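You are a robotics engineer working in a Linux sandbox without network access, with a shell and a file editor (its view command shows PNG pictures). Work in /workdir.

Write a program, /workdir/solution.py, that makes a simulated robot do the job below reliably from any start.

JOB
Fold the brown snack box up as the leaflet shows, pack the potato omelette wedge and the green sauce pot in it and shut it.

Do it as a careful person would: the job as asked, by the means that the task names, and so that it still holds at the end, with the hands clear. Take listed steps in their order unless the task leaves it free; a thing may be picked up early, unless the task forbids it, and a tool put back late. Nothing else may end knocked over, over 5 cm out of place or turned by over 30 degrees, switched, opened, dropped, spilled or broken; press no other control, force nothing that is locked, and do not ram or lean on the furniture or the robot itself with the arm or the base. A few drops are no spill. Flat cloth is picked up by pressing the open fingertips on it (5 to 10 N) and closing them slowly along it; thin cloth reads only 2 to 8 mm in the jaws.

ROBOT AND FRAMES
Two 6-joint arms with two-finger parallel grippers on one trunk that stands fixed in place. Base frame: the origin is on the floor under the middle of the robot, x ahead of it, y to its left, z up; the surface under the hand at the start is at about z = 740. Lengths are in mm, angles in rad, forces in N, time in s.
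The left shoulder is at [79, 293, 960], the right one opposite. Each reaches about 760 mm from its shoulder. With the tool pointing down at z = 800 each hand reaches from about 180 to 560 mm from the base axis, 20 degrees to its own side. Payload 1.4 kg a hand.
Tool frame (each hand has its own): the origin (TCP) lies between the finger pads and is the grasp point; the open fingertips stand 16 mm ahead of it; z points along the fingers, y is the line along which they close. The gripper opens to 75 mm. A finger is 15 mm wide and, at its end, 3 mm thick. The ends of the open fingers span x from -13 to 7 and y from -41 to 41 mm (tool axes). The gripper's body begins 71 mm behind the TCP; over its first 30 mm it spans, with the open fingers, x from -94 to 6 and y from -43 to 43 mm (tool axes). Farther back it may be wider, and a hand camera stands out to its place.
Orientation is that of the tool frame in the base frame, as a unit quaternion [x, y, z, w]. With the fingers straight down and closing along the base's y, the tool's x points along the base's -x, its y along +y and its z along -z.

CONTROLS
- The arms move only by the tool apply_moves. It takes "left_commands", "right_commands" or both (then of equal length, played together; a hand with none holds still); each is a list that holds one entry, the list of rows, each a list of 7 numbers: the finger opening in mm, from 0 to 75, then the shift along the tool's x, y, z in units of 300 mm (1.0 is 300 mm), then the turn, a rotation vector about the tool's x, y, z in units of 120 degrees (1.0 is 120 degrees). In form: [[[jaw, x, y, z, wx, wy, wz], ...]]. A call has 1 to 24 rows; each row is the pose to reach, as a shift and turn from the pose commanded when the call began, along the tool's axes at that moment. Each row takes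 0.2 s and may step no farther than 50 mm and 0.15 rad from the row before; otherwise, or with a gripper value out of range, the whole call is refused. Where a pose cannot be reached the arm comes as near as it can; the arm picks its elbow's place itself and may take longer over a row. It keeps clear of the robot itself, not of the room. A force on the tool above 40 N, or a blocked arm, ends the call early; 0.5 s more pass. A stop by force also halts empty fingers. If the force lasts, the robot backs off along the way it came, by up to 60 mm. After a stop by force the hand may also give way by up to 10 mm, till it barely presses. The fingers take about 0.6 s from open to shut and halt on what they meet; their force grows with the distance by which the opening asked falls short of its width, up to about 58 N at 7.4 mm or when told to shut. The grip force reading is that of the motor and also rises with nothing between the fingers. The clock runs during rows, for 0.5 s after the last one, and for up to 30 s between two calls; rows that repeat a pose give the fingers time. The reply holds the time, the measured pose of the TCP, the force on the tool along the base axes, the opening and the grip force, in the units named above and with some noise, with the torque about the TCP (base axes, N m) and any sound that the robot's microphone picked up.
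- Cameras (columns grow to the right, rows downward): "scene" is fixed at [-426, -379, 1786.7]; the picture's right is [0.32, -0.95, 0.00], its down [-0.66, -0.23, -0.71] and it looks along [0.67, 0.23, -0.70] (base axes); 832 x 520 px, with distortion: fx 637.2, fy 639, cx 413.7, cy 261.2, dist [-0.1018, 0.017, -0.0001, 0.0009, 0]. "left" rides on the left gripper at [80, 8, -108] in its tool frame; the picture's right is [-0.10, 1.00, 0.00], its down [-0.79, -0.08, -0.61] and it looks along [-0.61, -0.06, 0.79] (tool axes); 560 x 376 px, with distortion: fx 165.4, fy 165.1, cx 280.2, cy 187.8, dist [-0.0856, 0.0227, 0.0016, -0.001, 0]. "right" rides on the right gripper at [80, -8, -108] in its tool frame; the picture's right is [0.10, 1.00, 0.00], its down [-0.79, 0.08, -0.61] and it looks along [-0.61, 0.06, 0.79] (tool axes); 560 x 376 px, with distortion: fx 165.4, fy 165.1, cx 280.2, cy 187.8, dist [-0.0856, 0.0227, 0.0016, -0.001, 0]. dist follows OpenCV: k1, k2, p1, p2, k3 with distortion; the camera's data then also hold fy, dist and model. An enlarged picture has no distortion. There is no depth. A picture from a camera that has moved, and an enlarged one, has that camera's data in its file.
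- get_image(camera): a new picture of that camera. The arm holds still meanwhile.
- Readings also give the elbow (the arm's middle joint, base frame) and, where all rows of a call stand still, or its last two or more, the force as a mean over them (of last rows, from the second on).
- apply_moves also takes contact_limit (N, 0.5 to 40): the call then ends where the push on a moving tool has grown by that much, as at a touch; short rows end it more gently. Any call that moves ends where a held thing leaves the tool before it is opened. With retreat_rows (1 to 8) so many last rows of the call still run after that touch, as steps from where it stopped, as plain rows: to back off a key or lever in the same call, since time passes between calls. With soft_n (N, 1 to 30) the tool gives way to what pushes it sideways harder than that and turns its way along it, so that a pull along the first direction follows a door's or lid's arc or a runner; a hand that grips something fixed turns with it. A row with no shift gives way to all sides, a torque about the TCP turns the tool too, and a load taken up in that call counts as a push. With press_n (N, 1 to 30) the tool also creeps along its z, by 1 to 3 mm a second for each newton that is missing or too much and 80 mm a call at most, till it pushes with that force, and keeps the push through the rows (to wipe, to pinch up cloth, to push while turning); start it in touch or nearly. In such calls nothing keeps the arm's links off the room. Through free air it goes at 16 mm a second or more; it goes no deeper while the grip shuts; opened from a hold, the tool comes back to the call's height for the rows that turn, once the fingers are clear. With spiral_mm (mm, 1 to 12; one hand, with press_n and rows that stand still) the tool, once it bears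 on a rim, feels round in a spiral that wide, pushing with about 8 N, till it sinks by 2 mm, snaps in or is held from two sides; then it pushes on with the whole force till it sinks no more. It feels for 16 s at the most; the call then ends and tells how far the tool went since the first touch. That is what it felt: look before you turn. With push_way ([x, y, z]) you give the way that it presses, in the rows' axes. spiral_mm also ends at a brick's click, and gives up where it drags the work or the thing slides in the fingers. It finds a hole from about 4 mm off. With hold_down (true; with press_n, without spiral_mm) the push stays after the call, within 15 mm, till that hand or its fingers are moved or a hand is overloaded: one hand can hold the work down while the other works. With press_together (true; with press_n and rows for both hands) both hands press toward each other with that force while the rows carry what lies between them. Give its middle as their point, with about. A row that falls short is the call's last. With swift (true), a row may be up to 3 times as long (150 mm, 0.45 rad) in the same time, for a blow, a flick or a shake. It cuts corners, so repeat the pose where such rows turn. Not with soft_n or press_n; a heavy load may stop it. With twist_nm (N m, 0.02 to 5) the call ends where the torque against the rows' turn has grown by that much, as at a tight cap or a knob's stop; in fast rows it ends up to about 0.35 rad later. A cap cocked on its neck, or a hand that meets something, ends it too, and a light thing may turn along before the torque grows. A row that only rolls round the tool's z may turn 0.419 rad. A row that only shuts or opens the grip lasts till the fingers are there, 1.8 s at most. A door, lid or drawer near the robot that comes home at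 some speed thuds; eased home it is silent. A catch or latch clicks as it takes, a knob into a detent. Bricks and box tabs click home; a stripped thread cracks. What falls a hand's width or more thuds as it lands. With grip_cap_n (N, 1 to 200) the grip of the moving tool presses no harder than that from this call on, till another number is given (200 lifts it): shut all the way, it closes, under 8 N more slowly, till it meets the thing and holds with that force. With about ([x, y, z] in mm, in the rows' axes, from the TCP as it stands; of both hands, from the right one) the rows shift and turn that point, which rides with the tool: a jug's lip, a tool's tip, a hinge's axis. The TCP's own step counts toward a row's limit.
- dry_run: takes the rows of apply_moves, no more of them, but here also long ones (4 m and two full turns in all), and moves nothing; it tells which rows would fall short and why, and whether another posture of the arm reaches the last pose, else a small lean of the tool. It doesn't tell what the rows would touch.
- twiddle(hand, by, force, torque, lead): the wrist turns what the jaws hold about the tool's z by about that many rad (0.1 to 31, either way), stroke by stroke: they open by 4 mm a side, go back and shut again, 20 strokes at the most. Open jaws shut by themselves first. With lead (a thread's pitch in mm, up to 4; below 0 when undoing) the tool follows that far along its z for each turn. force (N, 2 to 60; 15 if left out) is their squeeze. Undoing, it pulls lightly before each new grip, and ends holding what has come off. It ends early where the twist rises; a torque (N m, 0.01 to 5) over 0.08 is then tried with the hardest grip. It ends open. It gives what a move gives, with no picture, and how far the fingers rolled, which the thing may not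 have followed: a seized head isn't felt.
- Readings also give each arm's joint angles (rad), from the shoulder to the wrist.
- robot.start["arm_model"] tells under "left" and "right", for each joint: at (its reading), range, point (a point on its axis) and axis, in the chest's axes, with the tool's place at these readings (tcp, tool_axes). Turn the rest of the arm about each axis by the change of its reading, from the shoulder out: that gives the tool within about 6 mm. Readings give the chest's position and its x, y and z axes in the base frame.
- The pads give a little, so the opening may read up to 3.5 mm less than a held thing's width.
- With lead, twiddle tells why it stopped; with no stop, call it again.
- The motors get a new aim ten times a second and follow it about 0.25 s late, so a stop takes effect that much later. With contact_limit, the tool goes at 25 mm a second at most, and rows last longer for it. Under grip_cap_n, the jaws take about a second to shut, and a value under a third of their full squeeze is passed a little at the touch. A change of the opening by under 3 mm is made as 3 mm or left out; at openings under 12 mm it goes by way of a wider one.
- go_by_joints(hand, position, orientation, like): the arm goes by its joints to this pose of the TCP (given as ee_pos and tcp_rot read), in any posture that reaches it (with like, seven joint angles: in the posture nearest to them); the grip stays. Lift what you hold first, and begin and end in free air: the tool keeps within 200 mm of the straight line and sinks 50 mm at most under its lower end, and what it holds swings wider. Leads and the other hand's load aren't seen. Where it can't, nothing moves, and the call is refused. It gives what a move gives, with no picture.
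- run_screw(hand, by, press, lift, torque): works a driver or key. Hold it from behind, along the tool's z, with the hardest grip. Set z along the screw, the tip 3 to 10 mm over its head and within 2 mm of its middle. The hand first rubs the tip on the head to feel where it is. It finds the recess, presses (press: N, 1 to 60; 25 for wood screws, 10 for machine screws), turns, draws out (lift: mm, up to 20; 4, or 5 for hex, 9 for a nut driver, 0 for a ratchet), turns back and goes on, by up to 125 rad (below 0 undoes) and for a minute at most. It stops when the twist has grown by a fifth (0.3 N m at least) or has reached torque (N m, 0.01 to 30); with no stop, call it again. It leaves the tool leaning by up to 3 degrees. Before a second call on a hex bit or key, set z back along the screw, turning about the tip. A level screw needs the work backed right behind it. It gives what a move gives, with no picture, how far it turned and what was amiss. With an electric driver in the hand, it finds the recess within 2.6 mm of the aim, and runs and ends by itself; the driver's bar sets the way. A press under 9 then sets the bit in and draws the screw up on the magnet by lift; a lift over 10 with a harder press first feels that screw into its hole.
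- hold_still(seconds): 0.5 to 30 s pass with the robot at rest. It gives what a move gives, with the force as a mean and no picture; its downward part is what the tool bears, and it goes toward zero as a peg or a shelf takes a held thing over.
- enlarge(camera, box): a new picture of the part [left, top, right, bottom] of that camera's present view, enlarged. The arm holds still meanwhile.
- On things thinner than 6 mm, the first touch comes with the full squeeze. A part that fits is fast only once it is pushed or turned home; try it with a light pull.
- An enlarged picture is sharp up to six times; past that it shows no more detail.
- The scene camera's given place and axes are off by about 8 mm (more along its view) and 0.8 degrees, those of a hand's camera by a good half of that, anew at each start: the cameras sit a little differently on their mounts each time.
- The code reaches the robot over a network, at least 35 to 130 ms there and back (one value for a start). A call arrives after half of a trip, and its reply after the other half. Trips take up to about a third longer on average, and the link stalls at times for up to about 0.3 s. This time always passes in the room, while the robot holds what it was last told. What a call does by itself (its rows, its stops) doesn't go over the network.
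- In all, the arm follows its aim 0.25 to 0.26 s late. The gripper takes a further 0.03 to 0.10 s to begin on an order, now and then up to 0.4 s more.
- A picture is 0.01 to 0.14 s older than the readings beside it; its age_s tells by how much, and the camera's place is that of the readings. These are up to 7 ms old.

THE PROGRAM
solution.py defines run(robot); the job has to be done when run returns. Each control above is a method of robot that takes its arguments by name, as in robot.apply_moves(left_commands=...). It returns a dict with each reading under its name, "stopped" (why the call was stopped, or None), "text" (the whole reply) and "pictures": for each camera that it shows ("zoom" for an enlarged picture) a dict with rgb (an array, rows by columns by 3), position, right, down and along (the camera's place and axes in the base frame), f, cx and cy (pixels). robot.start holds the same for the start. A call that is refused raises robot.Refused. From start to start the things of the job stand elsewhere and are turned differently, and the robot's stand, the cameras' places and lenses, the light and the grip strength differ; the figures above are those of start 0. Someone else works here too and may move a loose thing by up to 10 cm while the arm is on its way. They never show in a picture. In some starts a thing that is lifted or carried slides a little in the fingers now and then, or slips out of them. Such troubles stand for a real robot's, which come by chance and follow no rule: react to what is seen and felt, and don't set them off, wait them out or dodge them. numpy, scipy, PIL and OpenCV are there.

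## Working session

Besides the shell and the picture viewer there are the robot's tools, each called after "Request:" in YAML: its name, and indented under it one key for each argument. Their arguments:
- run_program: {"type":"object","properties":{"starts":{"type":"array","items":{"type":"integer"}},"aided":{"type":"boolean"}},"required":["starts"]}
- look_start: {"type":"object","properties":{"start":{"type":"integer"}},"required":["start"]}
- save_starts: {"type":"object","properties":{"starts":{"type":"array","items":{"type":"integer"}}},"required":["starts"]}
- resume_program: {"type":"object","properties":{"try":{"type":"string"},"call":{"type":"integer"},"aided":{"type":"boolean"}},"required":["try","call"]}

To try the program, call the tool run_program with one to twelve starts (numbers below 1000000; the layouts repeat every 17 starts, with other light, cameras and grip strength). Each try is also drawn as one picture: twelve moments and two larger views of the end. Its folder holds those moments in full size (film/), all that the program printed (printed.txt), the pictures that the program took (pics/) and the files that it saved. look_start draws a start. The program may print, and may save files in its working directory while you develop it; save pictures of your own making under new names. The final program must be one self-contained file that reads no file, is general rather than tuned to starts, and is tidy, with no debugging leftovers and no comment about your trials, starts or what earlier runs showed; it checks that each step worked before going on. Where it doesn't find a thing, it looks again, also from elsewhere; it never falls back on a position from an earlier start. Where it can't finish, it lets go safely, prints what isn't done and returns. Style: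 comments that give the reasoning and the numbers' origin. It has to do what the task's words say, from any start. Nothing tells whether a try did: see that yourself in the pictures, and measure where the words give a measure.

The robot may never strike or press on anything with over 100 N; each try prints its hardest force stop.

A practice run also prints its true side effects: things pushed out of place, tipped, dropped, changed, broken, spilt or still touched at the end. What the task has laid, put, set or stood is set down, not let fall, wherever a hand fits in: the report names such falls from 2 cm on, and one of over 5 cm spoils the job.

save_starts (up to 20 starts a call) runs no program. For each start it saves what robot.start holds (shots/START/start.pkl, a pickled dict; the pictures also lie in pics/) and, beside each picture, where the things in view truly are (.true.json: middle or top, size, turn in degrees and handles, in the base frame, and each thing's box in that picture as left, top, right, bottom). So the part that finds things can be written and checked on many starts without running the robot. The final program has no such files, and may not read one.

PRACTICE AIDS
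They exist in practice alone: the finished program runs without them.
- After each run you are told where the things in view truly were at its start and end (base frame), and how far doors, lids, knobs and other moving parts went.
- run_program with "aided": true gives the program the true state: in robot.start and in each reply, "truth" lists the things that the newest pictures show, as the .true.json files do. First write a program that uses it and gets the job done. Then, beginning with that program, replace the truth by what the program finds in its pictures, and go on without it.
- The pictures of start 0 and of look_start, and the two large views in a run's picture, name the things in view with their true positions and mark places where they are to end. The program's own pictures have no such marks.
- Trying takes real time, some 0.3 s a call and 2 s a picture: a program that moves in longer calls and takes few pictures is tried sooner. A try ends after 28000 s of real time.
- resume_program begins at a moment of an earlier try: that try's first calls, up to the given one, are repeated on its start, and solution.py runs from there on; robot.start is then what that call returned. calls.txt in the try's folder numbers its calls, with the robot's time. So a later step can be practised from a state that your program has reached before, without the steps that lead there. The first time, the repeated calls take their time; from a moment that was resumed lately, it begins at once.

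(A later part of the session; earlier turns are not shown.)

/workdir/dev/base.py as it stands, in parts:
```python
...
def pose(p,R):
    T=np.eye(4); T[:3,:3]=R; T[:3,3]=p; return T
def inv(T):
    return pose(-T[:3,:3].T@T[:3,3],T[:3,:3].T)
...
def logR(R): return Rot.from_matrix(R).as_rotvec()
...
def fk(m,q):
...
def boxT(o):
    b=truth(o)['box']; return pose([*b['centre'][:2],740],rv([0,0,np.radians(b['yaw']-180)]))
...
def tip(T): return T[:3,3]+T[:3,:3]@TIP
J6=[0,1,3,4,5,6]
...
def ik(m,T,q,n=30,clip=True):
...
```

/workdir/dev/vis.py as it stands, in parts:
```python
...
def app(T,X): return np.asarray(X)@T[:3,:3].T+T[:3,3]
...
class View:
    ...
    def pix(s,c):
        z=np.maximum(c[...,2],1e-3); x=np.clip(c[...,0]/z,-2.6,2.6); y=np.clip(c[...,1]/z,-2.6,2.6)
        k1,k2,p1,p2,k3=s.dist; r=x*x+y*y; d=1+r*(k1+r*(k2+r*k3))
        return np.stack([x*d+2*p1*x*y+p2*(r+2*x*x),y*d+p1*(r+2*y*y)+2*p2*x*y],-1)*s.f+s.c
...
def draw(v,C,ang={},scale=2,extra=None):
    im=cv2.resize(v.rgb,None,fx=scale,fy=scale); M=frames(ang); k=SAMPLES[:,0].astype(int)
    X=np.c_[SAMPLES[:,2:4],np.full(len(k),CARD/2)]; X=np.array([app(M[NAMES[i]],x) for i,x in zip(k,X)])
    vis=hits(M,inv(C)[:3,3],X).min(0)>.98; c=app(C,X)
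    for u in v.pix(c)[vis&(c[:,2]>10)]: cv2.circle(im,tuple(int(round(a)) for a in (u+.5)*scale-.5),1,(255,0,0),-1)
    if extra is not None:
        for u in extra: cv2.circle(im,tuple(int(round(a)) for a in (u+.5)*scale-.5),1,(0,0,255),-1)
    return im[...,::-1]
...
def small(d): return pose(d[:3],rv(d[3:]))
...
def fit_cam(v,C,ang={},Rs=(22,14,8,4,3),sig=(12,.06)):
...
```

```bash
cd /workdir/dev; cat vis.py; cat t2.py; cat e8.py; cat mont.py
```

```text
from base import *
CARD=1.6
def _sym(*half): return [(x,y) for x,y in half]+[(-x,y) for x,y in half[::-1]]
def _side(s):
    wall=[(s*81,-59.6),(s*143,-59.6),(s*143,59.6),(s*81,59.6)]
    ear=[(s*82.5,59.6),(s*141.2,59.6),(s*141.2,99.5),(s*131.5,118.5),(s*82.5,118.5)]
    return wall[::s],ear[::s]
# name: parent, point on the crease, direction away from the crease, outline (anticlockwise)
PANELS={
 'floor':(None,None,None,_sym((81,-62),(81,62))),
 'wall+':('floor',(81,0),(1,0),_side(1)[0]), 'wall-':('floor',(-81,0),(-1,0),_side(-1)[0]),
 'ear+':('wall+',(0,59.6),(0,1),_side(1)[1]), 'ear-':('wall-',(0,59.6),(0,1),_side(-1)[1]),
 'front':('floor',(0,62),(0,1),_sym((82,62),(82,124))),
 'top':('front',(0,124),(0,1),_sym((78.7,124),(78.7,129))),
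 'inner':('top',(0,129),(0,1),_sym((78.5,129),(76,188.2))),
 'back':('floor',(0,-62),(0,-1),_sym((80.8,-124),(80.8,-62))),
 'lid':('back',(0,-124),(0,-1),_sym((77.2,-241),(77.2,-124))),
 'flap':('lid',(0,-241),(0,-1),_sym((61.2,-294.3),(72.8,-241))),
}
HINGES=[n for n in PANELS if n!='floor']
def frames(ang):
    M={'floor':np.eye(4)}
    for n in HINGES:
        par,p,d,_=PANELS[n]; p=np.array([*p,CARD/2]); R=rv(np.cross([*d,0],[0,0,1])*np.radians(ang.get(n,0)))
        M[n]=M[par]@pose(p-R@p,R)
    return M
def app(T,X): return np.asarray(X)@T[:3,:3].T+T[:3,3]
def _samples(gap=5):
    S=[]
    for k,(n,(par,p,d,poly)) in enumerate(PANELS.items()):
        P=np.array(poly,float)
        for a,b in zip(P,np.roll(P,-1,0)):
            L=np.linalg.norm(b-a); t=(b-a)/L; out=np.array([t[1],-t[0]])
            if L<12: continue
            for s in np.linspace(3,L-3,int(L/gap)):
                x=a+t*s
                if n=='inner' and out[1]>.9 and 24<abs(x[0])<65:
                    if not 30<abs(x[0])<59: continue
                    x=x+[0,2]
                hinge=-1
                for j,(m,(par2,p2,d2,_)) in enumerate(PANELS.items()):
                    if (m==n or par2==n) and p2 is not None and abs((x-p2)@d2)<.1: hinge=j
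                S.append((k,hinge,*x,*t))
    return np.array(S)
SAMPLES=_samples(); NAMES=list(PANELS)
def hits(M,eye,X):
    """distance along eye->X (1 at X) to each panel, inf where missed; box frame"""
    out=np.full((len(PANELS),len(X)),np.inf)
    for k,n in enumerate(NAMES):
        I=inv(M[n]); e=app(I,eye); d=app(I,X)-e
        s=(CARD/2-e[2])/np.where(abs(d[:,2])<1e-9,1e-9,d[:,2]); q=e[:2]+s[:,None]*d[:,:2]
        P=np.array(PANELS[n][3],float); E=np.roll(P,-1,0)-P
        inside=((E[:,0]*(q[:,None,1]-P[:,1])-E[:,1]*(q[:,None,0]-P[:,0]))>=0).all(1)&(s>0)
        out[k,inside]=s[inside]
    return out
class View:
    def __init__(s,p):
        s.rgb=p['rgb']; U,_,V=np.linalg.svd(np.array([p['right'],p['down'],p['along']]).T)
        s.T=pose(p['position'],U@V); s.f=np.array([p['f'],p.get('fy',p['f'])]); s.c=np.array([p['cx'],p['cy']])
        s.dist=p.get('dist',np.zeros(5)); s.h,s.w=s.rgb.shape[:2]
        g=np.log(cv2.GaussianBlur(s.rgb.astype('f4'),(0,0),.7)+8)
        s.feat=np.dstack([2*g[...,1]-g[...,0]-g[...,2],g[...,0]-g[...,1],g[...,1]])
    def pix(s,c):
        z=np.maximum(c[...,2],1e-3); x=np.clip(c[...,0]/z,-2.6,2.6); y=np.clip(c[...,1]/z,-2.6,2.6)
        k1,k2,p1,p2,k3=s.dist; r=x*x+y*y; d=1+r*(k1+r*(k2+r*k3))
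        return np.stack([x*d+2*p1*x*y+p2*(r+2*x*x),y*d+p1*(r+2*y*y)+2*p2*x*y],-1)*s.f+s.c
    def ray(s,uv):
        K=np.array([[s.f[0],0,s.c[0]],[0,s.f[1],s.c[1]],[0,0,1]])
        p=cv2.undistortPointsIter(np.array(uv,float).reshape(-1,1,2),K,np.array(s.dist,float),None,None,(3,30,1e-6))[:,0]
        return np.c_[p,np.ones(len(p))]
    def inside(s,uv,m=2): return (uv[...,0]>m)&(uv[...,1]>m)&(uv[...,0]<s.w-1-m)&(uv[...,1]<s.h-1-m)
    def read(s,uv,img=None):
        return cv2.remap(s.feat if img is None else img,uv[...,0].astype('f4'),uv[...,1].astype('f4'),cv2.INTER_LINEAR,borderMode=cv2.BORDER_REPLICATE)
    def top(s,T,xs,ys,z=0):
        """features on a grid of the plane z of the frame T (given in camera axes)"""
        X=np.stack([*np.meshgrid(xs,ys),np.full((len(ys),len(xs)),z)],-1); c=app(T,X); uv=s.pix(c)
        return s.read(uv),s.inside(uv)&(c[...,2]>10)
def draw(v,C,ang={},scale=2,extra=None):
    im=cv2.resize(v.rgb,None,fx=scale,fy=scale); M=frames(ang); k=SAMPLES[:,0].astype(int)
    X=np.c_[SAMPLES[:,2:4],np.full(len(k),CARD/2)]; X=np.array([app(M[NAMES[i]],x) for i,x in zip(k,X)])
    vis=hits(M,inv(C)[:3,3],X).min(0)>.98; c=app(C,X)
    for u in v.pix(c)[vis&(c[:,2]>10)]: cv2.circle(im,tuple(int(round(a)) for a in (u+.5)*scale-.5),1,(255,0,0),-1)
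    if extra is not None:
        for u in extra: cv2.circle(im,tuple(int(round(a)) for a in (u+.5)*scale-.5),1,(0,0,255),-1)
    return im[...,::-1]
KS=SAMPLES[:,0].astype(int)
def small(d): return pose(d[:3],rv(d[3:]))
def place(M,k,X):
    A=np.array([M[n] for n in NAMES])[k]; return np.einsum('nij,nj->ni',A[:,:3,:3],X)+A[:,:3,3]
def outline(v,C,ang):
    """the edge points that this camera should see: panel, flat place, pixel, outward normal, card behind?"""
    M=frames(ang); eye=inv(C)[:3,3]; A=np.array([M[n] for n in NAMES])[KS]
    X=np.c_[SAMPLES[:,2:4],np.full(len(KS),CARD/2)]; P=place(M,KS,X)
    t=np.einsum('nij,nj->ni',A[:,:3,:2],SAMPLES[:,4:6]); nz=A[:,:3,2]; out=np.cross(t,nz)
    look=P-eye; dist=np.linalg.norm(look,axis=1); look/=dist[:,None]
    side=np.cross(t,look); side/=np.linalg.norm(side,axis=1)[:,None]+1e-9; side*=np.sign((side*out).sum(1))[:,None]
    X[:,2]+=np.sign((side*nz).sum(1))*CARD/2
    c=app(C,place(M,KS,X)); uv=v.pix(c); d=v.pix(c+t@C[:3,:3].T)-uv
    n=np.c_[d[:,1],-d[:,0]]; n/=np.linalg.norm(n,axis=1)[:,None]+1e-9
    n*=np.sign(((v.pix(c+side@C[:3,:3].T)-uv)*n).sum(1))[:,None]
    px=dist/v.f[0]
    near=hits(M,eye,P-out*.5); near[KS,np.arange(len(KS))]=np.inf
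    beyond=hits(M,eye,P+side*np.maximum(2.5,3*px)[:,None]).min(0)
    fold=np.array([0]+[abs(ang.get(h,0)) for h in HINGES]+[99])[SAMPLES[:,1].astype(int)]
    ok=(c[:,2]>15)&v.inside(uv,4)&(near.min(0)>1-2.5/dist)&(abs((side*out).sum(1))>.12)&(fold>25)
    return dict(k=KS[ok],X=X[ok],uv=uv[ok],n=n[ok],behind=(beyond[ok]-1)*dist[ok],px=px[ok],hinge=SAMPLES[ok,1]>=0)
def measure(v,E,R):
    s=np.arange(-R-4,R+5.); t=E['n'][:,::-1]*[1,-1]
    uv=E['uv'][:,None]+s[None,:,None]*E['n'][:,None]
    F=sum(v.read(uv+a*t[:,None]) for a in(-2,-1,0,1,2))/5
    inn=(F[:,0:-8]+F[:,1:-7]+F[:,2:-6])/3; out=(F[:,6:-2]+F[:,7:-1]+F[:,8:])/3
    dY=inn[...,0]-out[...,0]
    ok=(dY>.045)&(out[...,2]>inn[...,2]-.9)&(inn[...,2]>4.0)&(inn[...,0]<v.Y+.15)&(inn[...,0]>v.Y-.09)&v.inside(uv[:,4:-4],2)
    sc=np.where(ok,np.minimum(dY,.25),0)*(1-.4*(s[4:-4]/R)**2); j=sc.argmax(1); i=np.arange(len(j))
    d=(inn-out)[i,j]*[1,2,0]
    W=F[i[:,None],j[:,None]+np.arange(9)]; p=(W*d[:,None]).sum(-1); p=(p-p[:,7:].mean(1,keepdims=True))/(p[:,:2].mean(1,keepdims=True)-p[:,7:].mean(1,keepdims=True)+1e-9)
    off=s[4:-4][j]+np.clip(p[:,1:8],-.2,1.2).sum(1)-3.5
    return off,(sc[i,j]>0)&np.isinf(E['behind'])
def fit_cam(v,C,ang={},Rs=(22,14,8,4,3),sig=(12,.06)):
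    C0=C; d=np.zeros(6); M=frames(ang); W0=np.diag([sig[0]**-2]*3+[sig[1]**-2]*3)
    X=np.array([[x,y,CARD] for x in np.linspace(-70,70,9) for y in np.linspace(-250,170,22)]); c=app(C,X); uv=v.pix(c); f=v.read(uv[None])[0][v.inside(uv)&(c[:,2]>10)]
    v.Y=np.median(f[f[:,2]>4.3,0])
    for R in Rs:
        C=small(d)@C0; E=outline(v,C,ang); off,ok=measure(v,E,R)
        P=place(M,E['k'][ok],E['X'][ok]); n=E['n'][ok]; z=E['uv'][ok]+off[ok,None]*n
        f=lambda d:((v.pix(app(small(d)@C0,P))-z)*n).sum(1)
        for it in range(4):
            r=f(d); J=np.array([(f(d+e)-r)/e.sum() for e in np.diag([.1]*3+[5e-4]*3)]).T
            w=1/(1+(r/(R/2/1.6**it+.2))**2)**2
            H=J.T@(J*w[:,None])+W0; d=d-np.linalg.solve(H,J.T@(w*r)+W0@d)
    r=f(d); return small(d)@C0,dict(n=int((abs(r)<1).sum()),tot=int(np.isinf(E['behind']).sum()),rms=float(np.sqrt(np.mean(r[abs(r)<1]**2))),H=H,z=z,P=P,nrm=n,r=r)
from vis import *
out={}
for s in [8,16,4]:
    st,D=pickle.load(open(f'../runs/012_start{s}/cal.pkl','rb')); B=boxT(st); out[s]=[]
    for kind,h,sg,o in D:
        if kind not in('wide','zoom'): continue
        v=View(next(iter(o['pictures'].values()))); C,i=fit_cam(v,inv(v.T)@B,Rs=(22,14,8,4,3) if kind=='wide' else (45,22,14,8,4,3))
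        Tc=B@inv(C); Tm=pose(o[h+'_ee_pos'],Rot.from_quat(o[h+'_tcp_rot']).as_matrix()); Tt=Tc@inv(v.T)@Tm
        if s==16 and h=='left': print(kind,i['n'],i['tot'],round(i['rms'],2),'Y',round(v.Y,2),'dcam',Tc[:3,3]-v.T[:3,3],'dtip',tip(Tt)-tip(Tm),'rot',np.degrees(logR(Tc[:3,:3]@v.T[:3,:3].T)),'sd',np.sqrt(np.diag(np.linalg.inv(i['H'])))[:3])
        v.rgb=None; v.feat=None
        out[s].append((kind,h,sg,np.array(o[h+'_joint angles']),Tm,v,C,i))
    out[s]=(st['arm_model'],B,out[s])
pickle.dump(out,open('calfit.pkl','wb'))
def run(robot):
    g=Rig2(robot); B=boxT(robot.start); rng=np.random.default_rng(1); D=[]
    park={'left':pose([250,480,1000],DOWN),'right':pose([200,-480,1050],DOWN)}
    g.go({h:[park[h]] for h in park})
    for h in ['left','right']:
        sh=np.array([60,300 if h=='left' else -300,0])
        for j in (75,0):
            g.go({h:[g.des[h]]},jaw={h:j},hold=4)
            o=robot.enlarge(camera=h,box=[190,130,370,250]); D.append(('tips',h,j,o))
        n=0; g.go({h:[pose([330,np.sign(sh[1])*150,950],DOWN)]})
        while n<20:
            p=(B@np.r_[rng.uniform(-130,110),rng.uniform(-120,130),rng.uniform(30,130),1])[:3]
            d=p-sh; a=np.arctan2(d[1],d[0]); out=np.array([np.cos(a),np.sin(a),0]); sd=np.array([-np.sin(a),np.cos(a),0])
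            z=unit(out*rng.uniform(-.2,1.)+sd*rng.uniform(-.7,.7)+[0,0,-1]); r=rng.uniform(-1.7,1.7)
            T=at(p,axes(z,-out)@rv([0,0,r]))
            if (T@[-45,0,-220,1])[0]>480 and (T@[-45,0,-220,1])[1]<-150: continue
            q=g.q[h]; ok=True
            for t in np.linspace(0,1,8):
                W=between(g.des[h],T,t); q,e=ik(g.m[h],W,q)
                ok&=e<.1 and (W@[80,0,-108,1])[2]>790 and (W@[-94,0,-71,1])[2]>770 and (W@[80,0,-108,1])[0]>160 and (W@[-45,0,-230,1])[0]>190
            if not ok: continue
            g.go({h:[T]},step=35,turn=.13,hold=2); n+=1
            o=robot.get_image(camera=h); D.append(('wide',h,g.sg[h].copy(),o))
            if n%5==0: o=robot.enlarge(camera=h,box=[130,20,430,220]); D.append(('zoom',h,g.sg[h].copy(),o))
        g.go({h:[pose([330,np.sign(sh[1])*200,1000],DOWN),park[h]]})
    D.append(('scene','scene',0,robot.get_image(camera='scene')))
    pickle.dump((robot.start,D),open('cal.pkl','wb'))
import sys, numpy as np, cv2
# usage: mont.py out cols width files...
out,cols,w=sys.argv[1],int(sys.argv[2]),int(sys.argv[3])
ims=[cv2.imread(f) for f in sys.argv[4:]]
ims=[cv2.resize(i,(w,int(i.shape[0]*w/i.shape[1])),interpolation=cv2.INTER_AREA) for i in ims]
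h=max(i.shape[0] for i in ims)
ims=[np.pad(i,((0,h-i.shape[0]),(0,0),(0,0))) for i in ims]
for i,f in zip(ims,sys.argv[4:]): cv2.putText(i,f.split('/')[-1][:-4],(4,14),0,.45,(0,255,255),1)
while len(ims)%cols: ims.append(ims[0]*0)
cv2.imwrite(out,np.vstack([np.hstack(ims[r:r+cols]) for r in range(0,len(ims),cols)]))
```

View /workdir/start0/pics/000_scene.png

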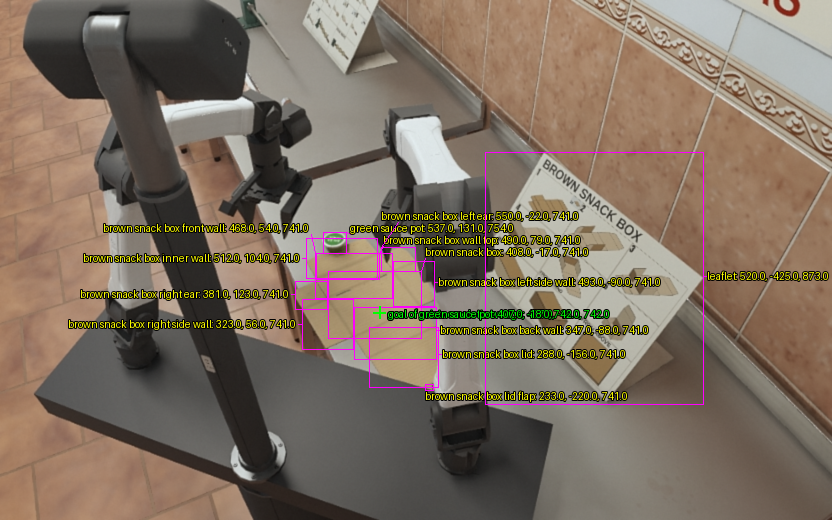

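```bash
cd /workdir; cat shots/0/pics/*scene*.true.json | head -150; ls shots/0 shots/0/pics; ls runs
```

```text
{"time_s": 0.0, "things": [{"name": "brown snack box", "centre": [408.0, -17.0, 741.0], "size": [162.0, 124.0, 2.0], "yaw": 139.0, "tilt": 0, "foot_top_z": [740.0, 742.0], "box": [328, 271, 421, 338]}, {"name": "potato omelette wedge", "centre": [696.0, 27.0, 752.0], "size": [75.0, 49.0, 24.0], "yaw": -152.0, "tilt": 0, "foot_top_z": [740.0, 764.0]}, {"name": "brown snack box inside", "top": [407.0, -18.0, 742.0], "size": [136.0, 91.0], "yaw": 139.0}, {"name": "green sauce pot", "centre": [537.0, 131.0, 754.0], "size": [54.0, 54.0, 25.0], "yaw": 98.0, "tilt": 4, "foot_top_z": [739.0, 769.0], "box": [323, 232, 346, 253]}, {"name": "brown snack box right ear", "centre": [381.0, 123.0, 741.0], "handles": [[399.0, 138.0, 741.0]], "moves": "turns", "axis": [0.76, -0.65, 0.0], "pivot": [361.0, 102.0, 741.0], "now": -0.0, "shut_open": [90.0, 0.0], "box": [295, 281, 327, 309]}, {"name": "brown snack box right side wall", "centre": [323.0, 56.0, 741.0], "moves": "turns", "axis": [0.65, 0.76, 0.0], "pivot": [346.0, 36.0, 741.0], "now": -0.0, "shut_open": [90.0, 0.0], "box": [302, 299, 353, 349]}, {"name": "brown snack box lid", "centre": [288.0, -156.0, 741.0], "moves": "turns", "axis": [-0.76, 0.65, 0.0], "pivot": [327.0, -111.0, 741.0], "now": 0.0, "shut_open": [90.0, 0.0], "box": [369, 327, 438, 387]}, {"name": "brown snack box back wall", "centre": [347.0, -88.0, 741.0], "moves": "turns", "axis": [-0.76, 0.65, 0.0], "pivot": [367.0, -64.0, 741.0], "now": -0.0, "shut_open": [90.0, 0.0], "box": [354, 307, 436, 359]}, {"name": "brown snack box wall top", "centre": [490.0, 79.0, 741.0], "moves": "turns", "axis": [0.76, -0.65, 0.0], "pivot": [488.0, 77.0, 741.0], "now":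 -0.0, "shut_open": [90.0, 0.0], "box": [316, 253, 379, 279]}, {"name": "brown snack box front wall", "centre": [468.0, 54.0, 741.0], "moves": "turns", "axis": [0.76, -0.65, 0.0], "pivot": [448.0, 30.0, 741.0], "now": -0.0, "shut_open": [90.0, 0.0], "box": [315, 253, 392, 298]}, {"name": "brown snack box inner wall", "centre": [512.0, 104.0, 741.0], "handles": [[526.0, 121.0, 741.0]], "moves": "turns", "axis": [0.76, -0.65, 0.0], "pivot": [492.0, 81.0, 741.0], "now": -0.0, "shut_open": [90.0, 0.0], "box": [306, 238, 377, 278]}, {"name": "brown snack box lid flap", "centre": [233.0, -220.0, 741.0], "handles": [[220.0, -235.0, 741.0]], "moves": "turns", "axis": [-0.76, 0.65, 0.0], "pivot": [250.0, -200.0, 741.0], "now": 0.0, "shut_open": [90.0, 0.0], "box": [425, 384, 433, 390]}, {"name": "brown snack box left side wall", "centre": [493.0, -90.0, 741.0], "moves": "turns", "axis": [-0.65, -0.76, 0.0], "pivot": [469.0, -70.0, 741.0], "now": -0.0, "shut_open": [90.0, 0.0], "box": [393, 261, 434, 306]}, {"name": "brown snack box left ear", "centre": [550.0, -22.0, 741.0], "handles": [[556.0, 3.0, 741.0]], "moves": "turns", "axis": [0.76, -0.65, 0.0], "pivot": [532.0, -45.0, 741.0], "now": -0.0, "shut_open": [90.0, 0.0], "box": [381, 247, 415, 271]}, {"name": "leaflet", "centre": [520.0, -425.0, 873.0], "size": [420.0, 193.0, 265.0], "yaw": -129.0, "tilt": 0, "foot_top_z": [740.0, 1005.0], "box": [485, 152, 703, 404]}]}shots/0:
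pics
start.pkl

shots/0/pics:
000_left.json
000_left.png
000_left.true.json
000_right.json
000_right.png
000_right.true.json
000_scene.json
000_scene.png
000_scene.true.json
002_start16
003_start16
004_start16
005_start16
006_start16
007_start16
008_start8
009_start8
010_start8
011_start1
012_start16
012_start4
012_start8
```

```bash
cd /workdir/dev; cat > t2.py <<'E'
from vis import *
out={}
for s in [8,16,4]:
    st,D=pickle.load(open(f'../runs/012_start{s}/cal.pkl','rb')); B=boxT(st); out[s]=[]
    mount={};q={}
    for h in('left','right'):
        Tm=pose(st[h+'_ee_pos'],Rot.from_quat(st[h+'_tcp_rot']).as_matrix()); mount[h]=inv(Tm)@View(st['pictures'][h]).T; q[h]=np.array(st[h+'_joint angles'])
        print(s,h,mount[h][:3,3],mount[h][:3,:3].round(3).tolist())
    n=0
    for kind,h,sg,o in D:
        if kind not in('wide','zoom'): continue
        v=View(next(iter(o['pictures'].values()))); C,i=fit_cam(v,inv(v.T)@B,Rs=(22,14,8,4,3) if kind=='wide' else (45,22,14,8,4,3))
        Tc=B@inv(C)
        if kind=='wide': Tm=v.T@inv(mount[h]); q[h],e=ik(st['arm_model'][h],Tm,q[h],n=100)
        Tt=Tc@inv(v.T)@Tm
        if s==16: print(h[0],kind,i['n'],i['tot'],round(i['rms'],2),'Y',round(v.Y,2),'dcam',Tc[:3,3]-v.T[:3,3],'dtip',tip(Tt)-tip(Tm),'rot',np.degrees(logR(Tc[:3,:3]@v.T[:3,:3].T)),'sd',np.sqrt(np.diag(np.linalg.inv(i['H'])))[:3],round(e,1))
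        if s==16 and n<12: cv2.imwrite(f'../pics/fit{n:02d}.png',draw(v,C)); n+=1
        v.rgb=None; v.feat=None
        out[s].append((kind,h,sg,q[h].copy(),Tm,v,C,i))
    out[s]=(st['arm_model'],B,out[s],mount)
pickle.dump(out,open('calfit.pkl','wb'))
E
time python t2.py; python mont.py ../pics/m.png 3 640 ../pics/fit0[0-5].png
```

```text
8 left [  79.3    7.8 -108. ] [[-0.098, -0.788, -0.608], [0.995, -0.077, -0.061], [0.001, -0.611, 0.791]]
8 right [  79.5   -7.4 -108.8] [[0.096, -0.787, -0.609], [0.995, 0.076, 0.059], [-0.0, -0.612, 0.791]]
16 left [  80.     7.8 -108. ] [[-0.1, -0.787, -0.609], [0.995, -0.079, -0.061], [-0.0, -0.612, 0.791]]
16 right [  80.1   -8.4 -108.5] [[0.097, -0.787, -0.609], [0.995, 0.076, 0.06], [-0.001, -0.612, 0.791]]
l wide 186 189 0.28 Y 0.16 dcam [-2.5  3.8 -7.5] dtip [-2.9  4.2 -9.2] rot [ 1.7 -0.1 -0.4] sd [0.3 0.3 0.3] 0.0
l wide 245 274 0.33 Y 0.16 dcam [-3.   5.4 -6.4] dtip [-2.6  6.8 -7.3] rot [ 1.  -0.5 -0.3] sd [0.5 0.5 0.2] 0.0
l wide 178 178 0.18 Y 0.16 dcam [ 9.9 -2.  -5.4] dtip [ 9.2  1.6 -6.6] rot [ 1.3  0.  -0.7] sd [1.  1.1 0.6] 0.0
l wide 135 168 0.2 Y 0.16 dcam [11.3 -0.4 -0.6] dtip [10.7  3.8 -4.3] rot [ 2.2 -0.4 -0.8] sd [1.6 1.8 0.5] 0.0
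l wide 188 216 0.2 Y 0.16 dcam [ 9.3 -1.7 -3.3] dtip [ 8.6  1.4 -4. ] rot [ 1.1 -0.  -1. ] sd [0.8 0.6 0.6] 0.0
l zoom 55 67 0.21 Y 0.17 dcam [10.2 -2.2 -3.4] dtip [ 8.8  1.4 -4. ] rot [ 1.2  0.3 -1.1] sd [4.7 3.9 1.2] 0.0
l wide 152 183 0.23 Y 0.16 dcam [ 7.5  3.4 -2.8] dtip [ 6.3  6.2 -6.1] rot [ 1.8 -0.4 -1. ] sd [2.4 0.6 0.7] 0.0
l wide 233 247 0.26 Y 0.16 dcam [ 4.8  1.6 -4.3] dtip [ 4.5  2.6 -7.2] rot [ 1.3 -0.8 -0.4] sd [0.6 0.6 0.4] 0.0
l wide 180 185 0.25 Y 0.16 dcam [ 9.2  8.4 -6.8] dtip [ 9.   9.4 -9.5] rot [ 2.3 -0.8 -0.5] sd [1.  0.9 0.5] 0.0
l wide 203 208 0.2 Y 0.16 dcam [ 2.8  9.5 -9.6] dtip [  2.4   9.7 -11. ] rot [ 2.4 -0.4 -0.8] sd [0.4 0.7 0.4] 0.0
l wide 265 269 0.34 Y 0.16 dcam [-0.3  3.5 -9.6] dtip [ -0.4   4.  -11.4] rot [ 1.5 -0.6 -0.3] sd [0.4 0.5 0.2] 0.0
l zoom 217 225 0.28 Y 0.17 dcam [ -1.4   3.5 -10. ] dtip [ -1.2   4.1 -11.3] rot [ 1.4 -0.8 -0.2] sd [0.3 0.4 0.1] 0.0
l wide 259 273 0.33 Y 0.16 dcam [ 2.6  7.8 -5.6] dtip [ 2.4  9.  -7.7] rot [ 1.9 -0.2 -0.4] sd [0.6 0.6 0.4] 0.0
l wide 196 200 0.21 Y 0.16 dcam [-4.5  5.4 -5. ] dtip [-5.   6.4 -5.8] rot [ 1.4 -0.1 -0.9] sd [0.6 0.8 0.4] 0.0
l wide 117 181 0.24 Y 0.16 dcam [ 6.6  7.8 -6.2] dtip [ 6.7  9.6 -8.2] rot [ 1.1 -0.6 -0.5] sd [1.6 1.6 2. ] 0.0
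l wide 118 246 0.25 Y 0.16 dcam [ 7.1 -1.   0.1] dtip [ 5.1  2.2 -3.2] rot [ 2.   0.1 -1.1] sd [0.9 1.  0.8] 0.0
l wide 142 147 0.24 Y 0.16 dcam [-5.8  2.2 -9.9] dtip [ -5.9   3.2 -10.1] rot [ 1.8  0.2 -0.7] sd [1.1 0.4 0.2] 0.0
l zoom 117 123 0.19 Y 0.17 dcam [-6.   1.3 -9.2] dtip [-6.2  2.4 -9.5] rot [ 1.9  0.2 -0.7] sd [0.8 0.3 0.3] 0.0
l wide 156 157 0.31 Y 0.16 dcam [ 5.8  7.9 -6.1] dtip [ 6.4  8.9 -9.5] rot [ 1.5 -0.7  0.1] sd [1.  0.6 2. ] 0.0
l wide 180 182 0.23 Y 0.16 dcam [10.  -0.5 -0.5] dtip [10.   2.7 -4.3] rot [ 1.8 -0.6 -0.5] sd [0.8 0.4 0.2] 0.0
l wide 204 257 0.22 Y 0.16 dcam [ 7.4 -1.7 -2.3] dtip [ 6.3  1.6 -4.5] rot [ 1.3 -0.3 -1.1] sd [0.7 0.6 0.2] 0.0
l wide 222 240 0.27 Y 0.16 dcam [-4.   5.8 -3.8] dtip [-4.9  6.2 -5. ] rot [ 1.3  0.4 -1. ] sd [0.6 0.7 0.5] 0.0
l wide 196 225 0.28 Y 0.16 dcam [-0.2 10.5 -5.2] dtip [-0.5 11.3 -6.2] rot [ 2.1  0.4 -0.6] sd [0.4 0.3 0.1] 0.0
l zoom 125 135 0.22 Y 0.17 dcam [ 0.1 10.4 -5.2] dtip [-0.3 11.  -6.2] rot [ 2.   0.4 -0.6] sd [0.3 0.2 0.3] 0.0
r wide 91 152 0.17 Y 0.13 dcam [4.6 4.7 4.4] dtip [ 0.4  2.7 -1.7] rot [-4.1  0.9  2.5] sd [0.6 0.7 0.4] 0.0
r wide 118 141 0.24 Y 0.14 dcam [ 7.9 -1.4  3.9] dtip [ 3.7 -0.9  0.6] rot [-2.8 -0.3  3.5] sd [1.2 0.7 0.6] 0.0
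r wide 177 230 0.2 Y 0.13 dcam [ 8.7 -3.6  0.4] dtip [ 5.9 -1.1  0.4] rot [-1.1 -1.2  3.6] sd [0.6 0.9 0.6] 0.0
r wide 111 114 0.26 Y 0.14 dcam [ 6.7 -6.5  0.7] dtip [ 3.8 -4.5 -1.1] rot [-2.8 -1.6  2.8] sd [1.6 2.5 2.2] 0.0
r wide 261 269 0.33 Y 0.14 dcam [ 1.9 -7.6 -3.3] dtip [ 5.4 -4.3  0.7] rot [-3.7 -0.3  3.4] sd [0.6 0.6 0.4] 0.0
r zoom 220 229 0.32 Y 0.15 dcam [ 1.7 -7.4 -4.1] dtip [ 5.2 -4.4  0.3] rot [-3.8 -0.4  3.4] sd [0.4 0.5 0.3] 0.0
r wide 126 149 0.28 Y 0.13 dcam [3.7 3.2 3.7] dtip [ 0.  -3.3 -2. ] rot [-3.9 -0.5  3. ] sd [0.9 0.5 0.6] 0.0
r wide 212 275 0.28 Y 0.14 dcam [ 2.5 -5.9 -3.6] dtip [ 5.7 -5.3 -0.6] rot [-3.1 -0.7  3.4] sd [0.5 0.6 0.4] 0.0
r wide 121 124 0.2 Y 0.14 dcam [1.8 3.1 3. ] dtip [-4.   0.2 -2.8] rot [-2.3 -1.1  2.9] sd [1.3 2.1 1.9] 0.0
r wide 144 184 0.24 Y 0.14 dcam [6.4 1.9 5.9] dtip [ 1.5 -1.4  0.9] rot [-3.4 -0.1  3.4] sd [0.6 0.5 0.6] 0.0
r wide 186 213 0.28 Y 0.14 dcam [1.8 3.3 3.9] dtip [-3.6 -1.5 -1.1] rot [-2.7 -0.5  3.3] sd [0.8 0.6 0.7] 0.0
r zoom 164 191 0.28 Y 0.15 dcam [2.5 3.6 4.3] dtip [-2.9 -1.3 -0.8] rot [-2.7 -0.5  3.3] sd [0.5 0.4 0.5] 0.0
r wide 171 205 0.28 Y 0.14 dcam [ 3.9  7.  -0.1] dtip [ 0.4 -0.8 -1.5] rot [-3.5  1.   3. ] sd [0.9 0.7 0.3] 0.0
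r wide 149 174 0.28 Y 0.14 dcam [0.9 5.4 1.4] dtip [-2.3 -2.3 -4.1] rot [-4.1 -0.5  3. ] sd [0.9 0.6 0.7] 0.0
r wide 165 186 0.29 Y 0.13 dcam [ 3.7 -0.6  4.4] dtip [-0.3  2.7  1.4] rot [-2.5 -0.7  2.6] sd [0.6 0.4 1. ] 0.0
r wide 130 151 0.26 Y 0.14 dcam [3.  1.5 4.2] dtip [-0.9 -4.5 -2.4] rot [-3.7 -0.7  2.9] sd [0.9 0.6 0.8] 0.0
r wide 82 112 0.19 Y 0.14 dcam [1.3 6.5 1.7] dtip [-3.2  0.9 -3.4] rot [-4.   0.5  3. ] sd [2.  2.6 0.7] 0.0
r zoom 17 96 0.53 Y 0.15 dcam [-25.8   1.   63. ] dtip [-30.8  -2.1  59. ] rot [-0.3  3.8 -2.6] sd [7.9 8.1 6. ] 0.0
r wide 166 185 0.24 Y 0.13 dcam [ 6.3 -2.7  3. ] dtip [2.9 0.1 1. ] rot [-2.7 -0.4  3.8] sd [0.5 0.8 0.3] 0.0
r wide 144 151 0.26 Y 0.13 dcam [ 5.9 -4.7  0.5] dtip [ 3.9 -0.2  0.3] rot [-2.6 -1.   2.8] sd [2.  0.4 1.1] 0.0
r wide 119 121 0.2 Y 0.13 dcam [6.2 2.9 3.7] dtip [ 1.5 -2.6  2.4] rot [ 0.1 -0.9  3.4] sd [0.9 2.4 2.2] 0.0
r wide 206 274 0.25 Y 0.14 dcam [ 6.6  9.4 -0.1] dtip [2.9 4.5 0.3] rot [-1.6  1.4  3.1] sd [1.  0.8 0.4] 0.0
r wide 259 274 0.27 Y 0.13 dcam [ 4.7 -6.1 -0.9] dtip [ 6.8 -3.4  0.5] rot [-2.6  0.2  3.7] sd [0.5 0.7 0.3] 0.0
r zoom 214 231 0.35 Y 0.14 dcam [ 4.3 -5.7 -1. ] dtip [ 6.4 -3.4  0.6] rot [-2.8  0.1  3.6] sd [0.4 0.5 0.2] 0.0
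4 left [  79.9    7.9 -107.9] [[-0.096, -0.787, -0.609], [0.995, -0.076, -0.059], [0.0, -0.612, 0.791]]
4 right [  80.1   -7.2 -108.6] [[0.097, -0.787, -0.609], [0.995, 0.077, 0.059], [0.0, -0.612, 0.791]]
real	0m5.558s
user	0m5.285s
sys	0m0.388s
```

View /workdir/pics/m.png

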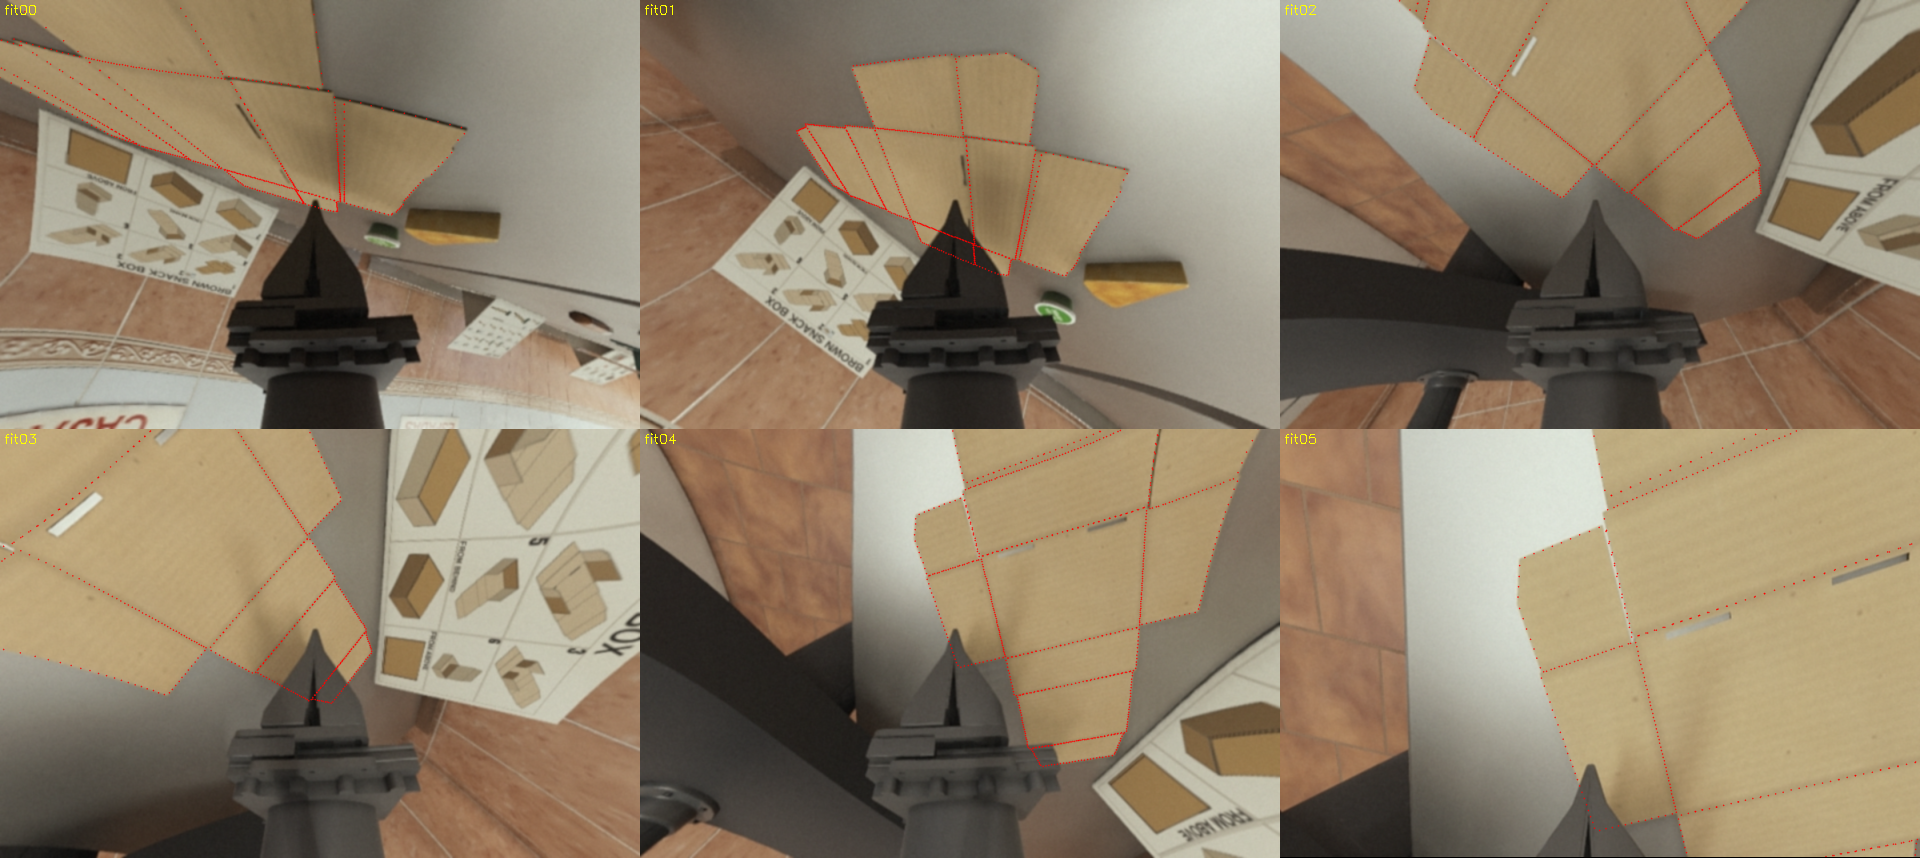

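```bash
cd /workdir/dev; cat > t3.py <<'E'
from vis import *
from scipy.optimize import least_squares
np.set_printoptions(precision=2)
out=pickle.load(open('calfit.pkl','rb'))
def grav(m,q):
    T,P,A=fk(m,q)
    # lumped masses: (link after joint index, point, kg)
    ms=[(1,(P[1]+P[3])/2,1.47),(3,(P[3]+P[4])/2,.98),(4,(P[4]+P[5])/2,.47),(5,P[6],.35),(6,(T@[-35,0,-90,1])[:3],.6)]
    return np.array([sum(np.cross(p-P[i],[0,0,-9.81*w])@A[i]/1000 for j,p,w in ms if j>=i) for i in J6])
def model(m,q,sg,mount,Tm,x,use):
    dq=x[:6]+x[12:18]*grav(m,q)*use[0]+x[18:24]*sg*use[1]
    q2=q.copy(); q2[J6]+=dq
    return small(x[24:30]*use[2])@fk(m,q2)[0]@inv(fk(m,q)[0])@Tm@mount@small(x[6:12])
SG=np.r_[[.03]*6,[4]*3,[.01]*3,[.01,.003,.003,.01,.01,.01],[.005]*6,[3]*3,[.01]*3]
for use in [(0,0,0),(1,0,0),(1,1,0),(1,1,1)]:
  print('use',use)
  for s,(M,B,D,mount) in out.items():
    hs=['left','right']
    DD=[d for d in D if d[7]['n']>60 and d[7]['n']>.45*d[7]['tot']]
    def res(x,sep=False):
        R=[];Bx=B@small(np.r_[x[60:62],0,0,0,x[62]])
        for kind,h,sg,q,Tm,v,C,i in DD:
            k=hs.index(h); Tc=model(M[h],q,sg,mount[h],Tm,x[30*k:30*k+30],use)
            if kind=='zoom': Tc=Tc@inv(Tm@mount[h])@v.T
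            ok=abs(i['r'])<.8
            r=((v.pix(app(inv(Tc)@Bx,i['P'][ok]))-i['z'][ok])*i['nrm'][ok]).sum(1)
            R.append(r[::4])
        if sep: return R
        return np.r_[np.concatenate(R)/.5,x/np.r_[SG,SG,.4,.4,.005]]
    f=least_squares(res,np.zeros(63),x_scale=np.r_[SG,SG,.4,.4,.005],loss='soft_l1',max_nfev=6); x=f.x
    R=res(x,True); print(s,'rms',np.sqrt(np.mean(np.concatenate(R)**2)).round(2),'med',np.median([np.sqrt(np.mean(r**2)) for r in R]).round(2),'box',x[60:62],np.degrees(x[62]).round(2))
    for k in(0,1):
        y=x[30*k:30*k+30]; print('   off',np.degrees(y[:6]),'cam',y[6:9],np.degrees(y[9:12]),'flex',y[12:18]*1000,'bl',y[18:24]*1000,'base',y[24:27],np.degrees(y[27:30]))
E
time python t3.py
```

```text
use (0, 0, 0)
8 rms 2.94 med 2.32 box [-0.    0.01] -0.0
   off [-0.35  0.86  0.09  0.3   0.64  0.6 ] cam [-1.27 -0.42  0.44] [ 0.09 -0.04 -0.04] flex [ 0. -0. -0. -0. -0.  0.] bl [-0.  0.  0. -0.  0.  0.] base [ 0.  0. -0.] [ 0. -0. -0.]
   off [ 0.33 -0.28 -0.31 -0.92 -0.19  0.4 ] cam [0.28 1.01 0.74] [-0.1   0.01  0.04] flex [ 0.  0. -0.  0. -0.  0.] bl [-0.  0.  0.  0.  0. -0.] base [0. 0. 0.] [ 0.  0. -0.]
16 rms 3.76 med 2.92 box [-0.02  0.  ] -0.02
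   off [-0.07  0.65  0.25 -0.09  0.84 -1.19] cam [ 1.75 -1.86 -0.91] [0.17 0.14 0.17] flex [ 0.  0.  0. -0. -0.  0.] bl [-0.  0.  0. -0.  0. -0.] base [-0. -0.  0.] [ 0. -0. -0.]
   off [-0.14  0.07  0.14  0.38  0.82 -1.45] cam [0.22 1.07 0.61] [-0.14  0.09 -0.15] flex [-0.  0. -0.  0.  0.  0.] bl [ 0.  0.  0. -0. -0. -0.] base [ 0.  0. -0.] [ 0. -0.  0.]
4 rms 1.72 med 1.19 box [-0.06 -0.05] -0.21
   off [ 0.61 -0.09  0.43 -1.04  1.    0.17] cam [-2.3  -1.7  -4.39] [ 0.12 -0.14 -0.01] flex [ 0. -0.  0.  0. -0.  0.] bl [-0. -0.  0. -0. -0. -0.] base [ 0.  0. -0.] [ 0. -0. -0.]
   off [-0.34  1.04 -0.87  1.47 -0.88 -4.36] cam [-1.08 -2.02  2.96] [ 0.35  0.39 -0.25] flex [ 0. -0. -0. -0. -0.  0.] bl [ 0.  0. -0. -0. -0. -0.] base [-0. -0. -0.] [-0.  0. -0.]
use (1, 0, 0)
8 rms 2.29 med 1.63 box [-0.    0.03] 0.01
   off [-0.15  1.   -0.45  0.6   1.11  0.86] cam [-2.64 -0.67  0.95] [ 0.22 -0.07 -0.03] flex [-0.   -0.01 -0.02  3.97 -0.33 -0.  ] bl [-0.  0. -0. -0. -0. -0.] base [0. 0. 0.] [ 0. -0.  0.]
   off [ 0.48 -0.47  0.24 -1.73 -0.1   0.56] cam [-0.03  2.3   1.71] [-0.22 -0.04  0.04] flex [ 0.    0.94  0.08 -3.4   1.18  0.01] bl [ 0.  0.  0.  0.  0. -0.] base [-0. -0. -0.] [-0. -0. -0.]
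16 rms 4.27 med 3.38 box [-0.01  0.  ] -0.02
   off [-0.17  0.41  0.27 -0.03  0.76 -0.83] cam [ 1.48 -1.51 -0.88] [0.15 0.13 0.13] flex [ 0.    0.34  0.19  0.66 -0.15 -0.  ] bl [-0. -0. -0.  0. -0. -0.] base [-0.  0. -0.] [ 0. -0.  0.]
   off [-0.2   0.11  0.14  0.31  0.7  -1.15] cam [0.1  0.75 0.47] [-0.1   0.07 -0.12] flex [ 0.   -0.12  0.07  0.78 -0.15 -0.01] bl [-0. -0. -0. -0.  0. -0.] base [-0. -0. -0.] [-0. -0.  0.]
4 rms 2.14 med 1.27 box [-0.02 -0.01] -0.1
   off [ 0.52 -0.36  0.3  -0.81  0.86  0.11] cam [-2.03 -2.29 -3.52] [ 0.16 -0.15 -0.02] flex [ 0.    0.21  0.39 -0.14  0.4   0.  ] bl [ 0. -0.  0.  0. -0.  0.] base [0. 0. 0.] [ 0. -0.  0.]
   off [-0.1   1.11  0.05  0.63 -0.51 -4.02] cam [ 0.13 -1.39  1.58] [ 0.21  0.32 -0.32] flex [ 0.   -1.1  -0.07  1.75 -1.2   0.02] bl [-0. -0. -0.  0.  0.  0.] base [-0.  0.  0.] [ 0.  0. -0.]
use (1, 1, 0)
8 rms 2.49 med 1.69 box [-0.    0.02] 0.0
   off [-0.23  0.8  -0.18  0.39  0.91  0.71] cam [-2.24 -0.64  0.45] [ 0.15 -0.08 -0.04] flex [-0.    0.25 -0.01  2.64 -0.24 -0.  ] bl [-2.21 -0.69 -0.21 -0.03  0.2  -0.42] base [ 0.  0. -0.] [-0. -0. -0.]
   off [ 0.41 -0.34 -0.13 -1.21 -0.18  0.51] cam [0.11 1.45 1.08] [-0.14 -0.02  0.05] flex [-0.    0.62 -0.18 -2.08  0.68  0.  ] bl [ 0.47 -0.34 -0.43  0.17 -0.42 -0.1 ] base [ 0. -0.  0.] [ 0. -0.  0.]
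16 rms 4.25 med 3.38 box [-0.01  0.  ] -0.02
   off [-0.16  0.41  0.26 -0.04  0.75 -0.83] cam [ 1.46 -1.51 -0.88] [0.15 0.13 0.13] flex [ 0.    0.36  0.19  0.63 -0.14 -0.  ] bl [-0.56 -0.24  0.26  0.25 -0.02 -0.09] base [ 0. -0.  0.] [-0.  0.  0.]
   off [-0.2   0.11  0.14  0.3   0.69 -1.14] cam [0.09 0.74 0.47] [-0.1   0.07 -0.12] flex [ 0.   -0.11  0.06  0.77 -0.15 -0.01] bl [-0.22  0.01  0.1   0.12  0.27 -0.26] base [ 0. -0.  0.] [-0.  0.  0.]
4 rms 2.0 med 1.04 box [-0.01 -0.01] -0.1
   off [ 0.53 -0.38  0.23 -0.82  0.85  0.12] cam [-2.09 -2.08 -3.71] [ 0.14 -0.14 -0.01] flex [-0.    0.36  0.46 -0.28  0.67 -0.01] bl [-1.86 -0.58 -0.31 -0.5  -1.45 -0.23] base [0. 0. 0.] [0. 0. 0.]
   off [-0.01  1.17 -0.01  0.56 -0.49 -4.1 ] cam [-0.19 -1.26  1.69] [ 0.18  0.3  -0.34] flex [-0.   -0.74 -0.05  1.89 -1.17  0.02] bl [-1.48 -1.41  1.08 -0.53  0.75 -0.24] base [0. 0. 0.] [-0. -0.  0.]
use (1, 1, 1)
8 rms 2.4 med 1.59 box [0.   0.01] -0.0
   off [-0.36  0.38  0.17  0.53  0.82  0.82] cam [-1.93 -0.53 -0.46] [ 0.09 -0.06 -0.05] flex [-0.    0.31  0.34  1.67 -0.1  -0.  ] bl [-1.68 -0.43 -0.4   0.09  0.22 -0.23] base [ 0.3  -0.29 -0.07] [ 0.28  0.06 -0.03]
   off [ 0.28 -0.15 -0.39 -1.16 -0.13  0.42] cam [0.21 1.1  1.16] [-0.11 -0.    0.04] flex [ 0.    0.59 -0.37 -1.55  0.54  0.  ] bl [ 0.39 -0.2  -0.39  0.12 -0.3  -0.08] base [-0.38  0.01 -0.25] [ 0.03 -0.19 -0.04]
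16 rms 4.19 med 3.29 box [-0.01  0.  ] -0.02
   off [-0.12  0.34  0.32  0.03  0.75 -0.81] cam [ 1.41 -1.43 -0.94] [0.14 0.12 0.13] flex [ 0.    0.29  0.24  0.63 -0.16 -0.  ] bl [-0.52 -0.2   0.19  0.27  0.   -0.09] base [ 0.16 -0.03 -0.17] [ 0.05  0.08 -0.02]
   off [-0.08  0.07  0.17  0.33  0.61 -1.06] cam [0.1  0.77 0.41] [-0.1   0.06 -0.11] flex [ 0.   -0.14  0.09  0.74 -0.14 -0.  ] bl [-0.21 -0.02  0.1   0.13  0.26 -0.26] base [ 0.26 -0.24  0.13] [0.04 0.1  0.03]
4 rms 2.1 med 1.1 box [-0.01  0.  ] -0.08
   off [ 0.2  -0.06 -0.08 -0.73  0.66 -0.01] cam [-1.99 -2.43 -2.56] [ 0.2  -0.16 -0.01] flex [-0.    0.33  0.16 -0.31  0.34 -0.01] bl [-1.46 -0.48 -0.12 -0.44 -0.86 -0.14] base [-0.35 -0.1  -0.22] [ 0.01 -0.24  0.04]
   off [ 0.57  0.22  0.28  0.56  0.09 -3.25] cam [-0.15 -0.55 -0.24] [ 0.08  0.2  -0.3 ] flex [-0.   -0.3   0.22  1.01 -0.44  0.01] bl [-0.44 -0.79  0.59 -0.41  0.28 -0.12] base [ 0.49 -0.47 -0.07] [0.15 0.25 0.14]
real	2m49.219s
user	2m55.035s
sys	0m0.076s
```

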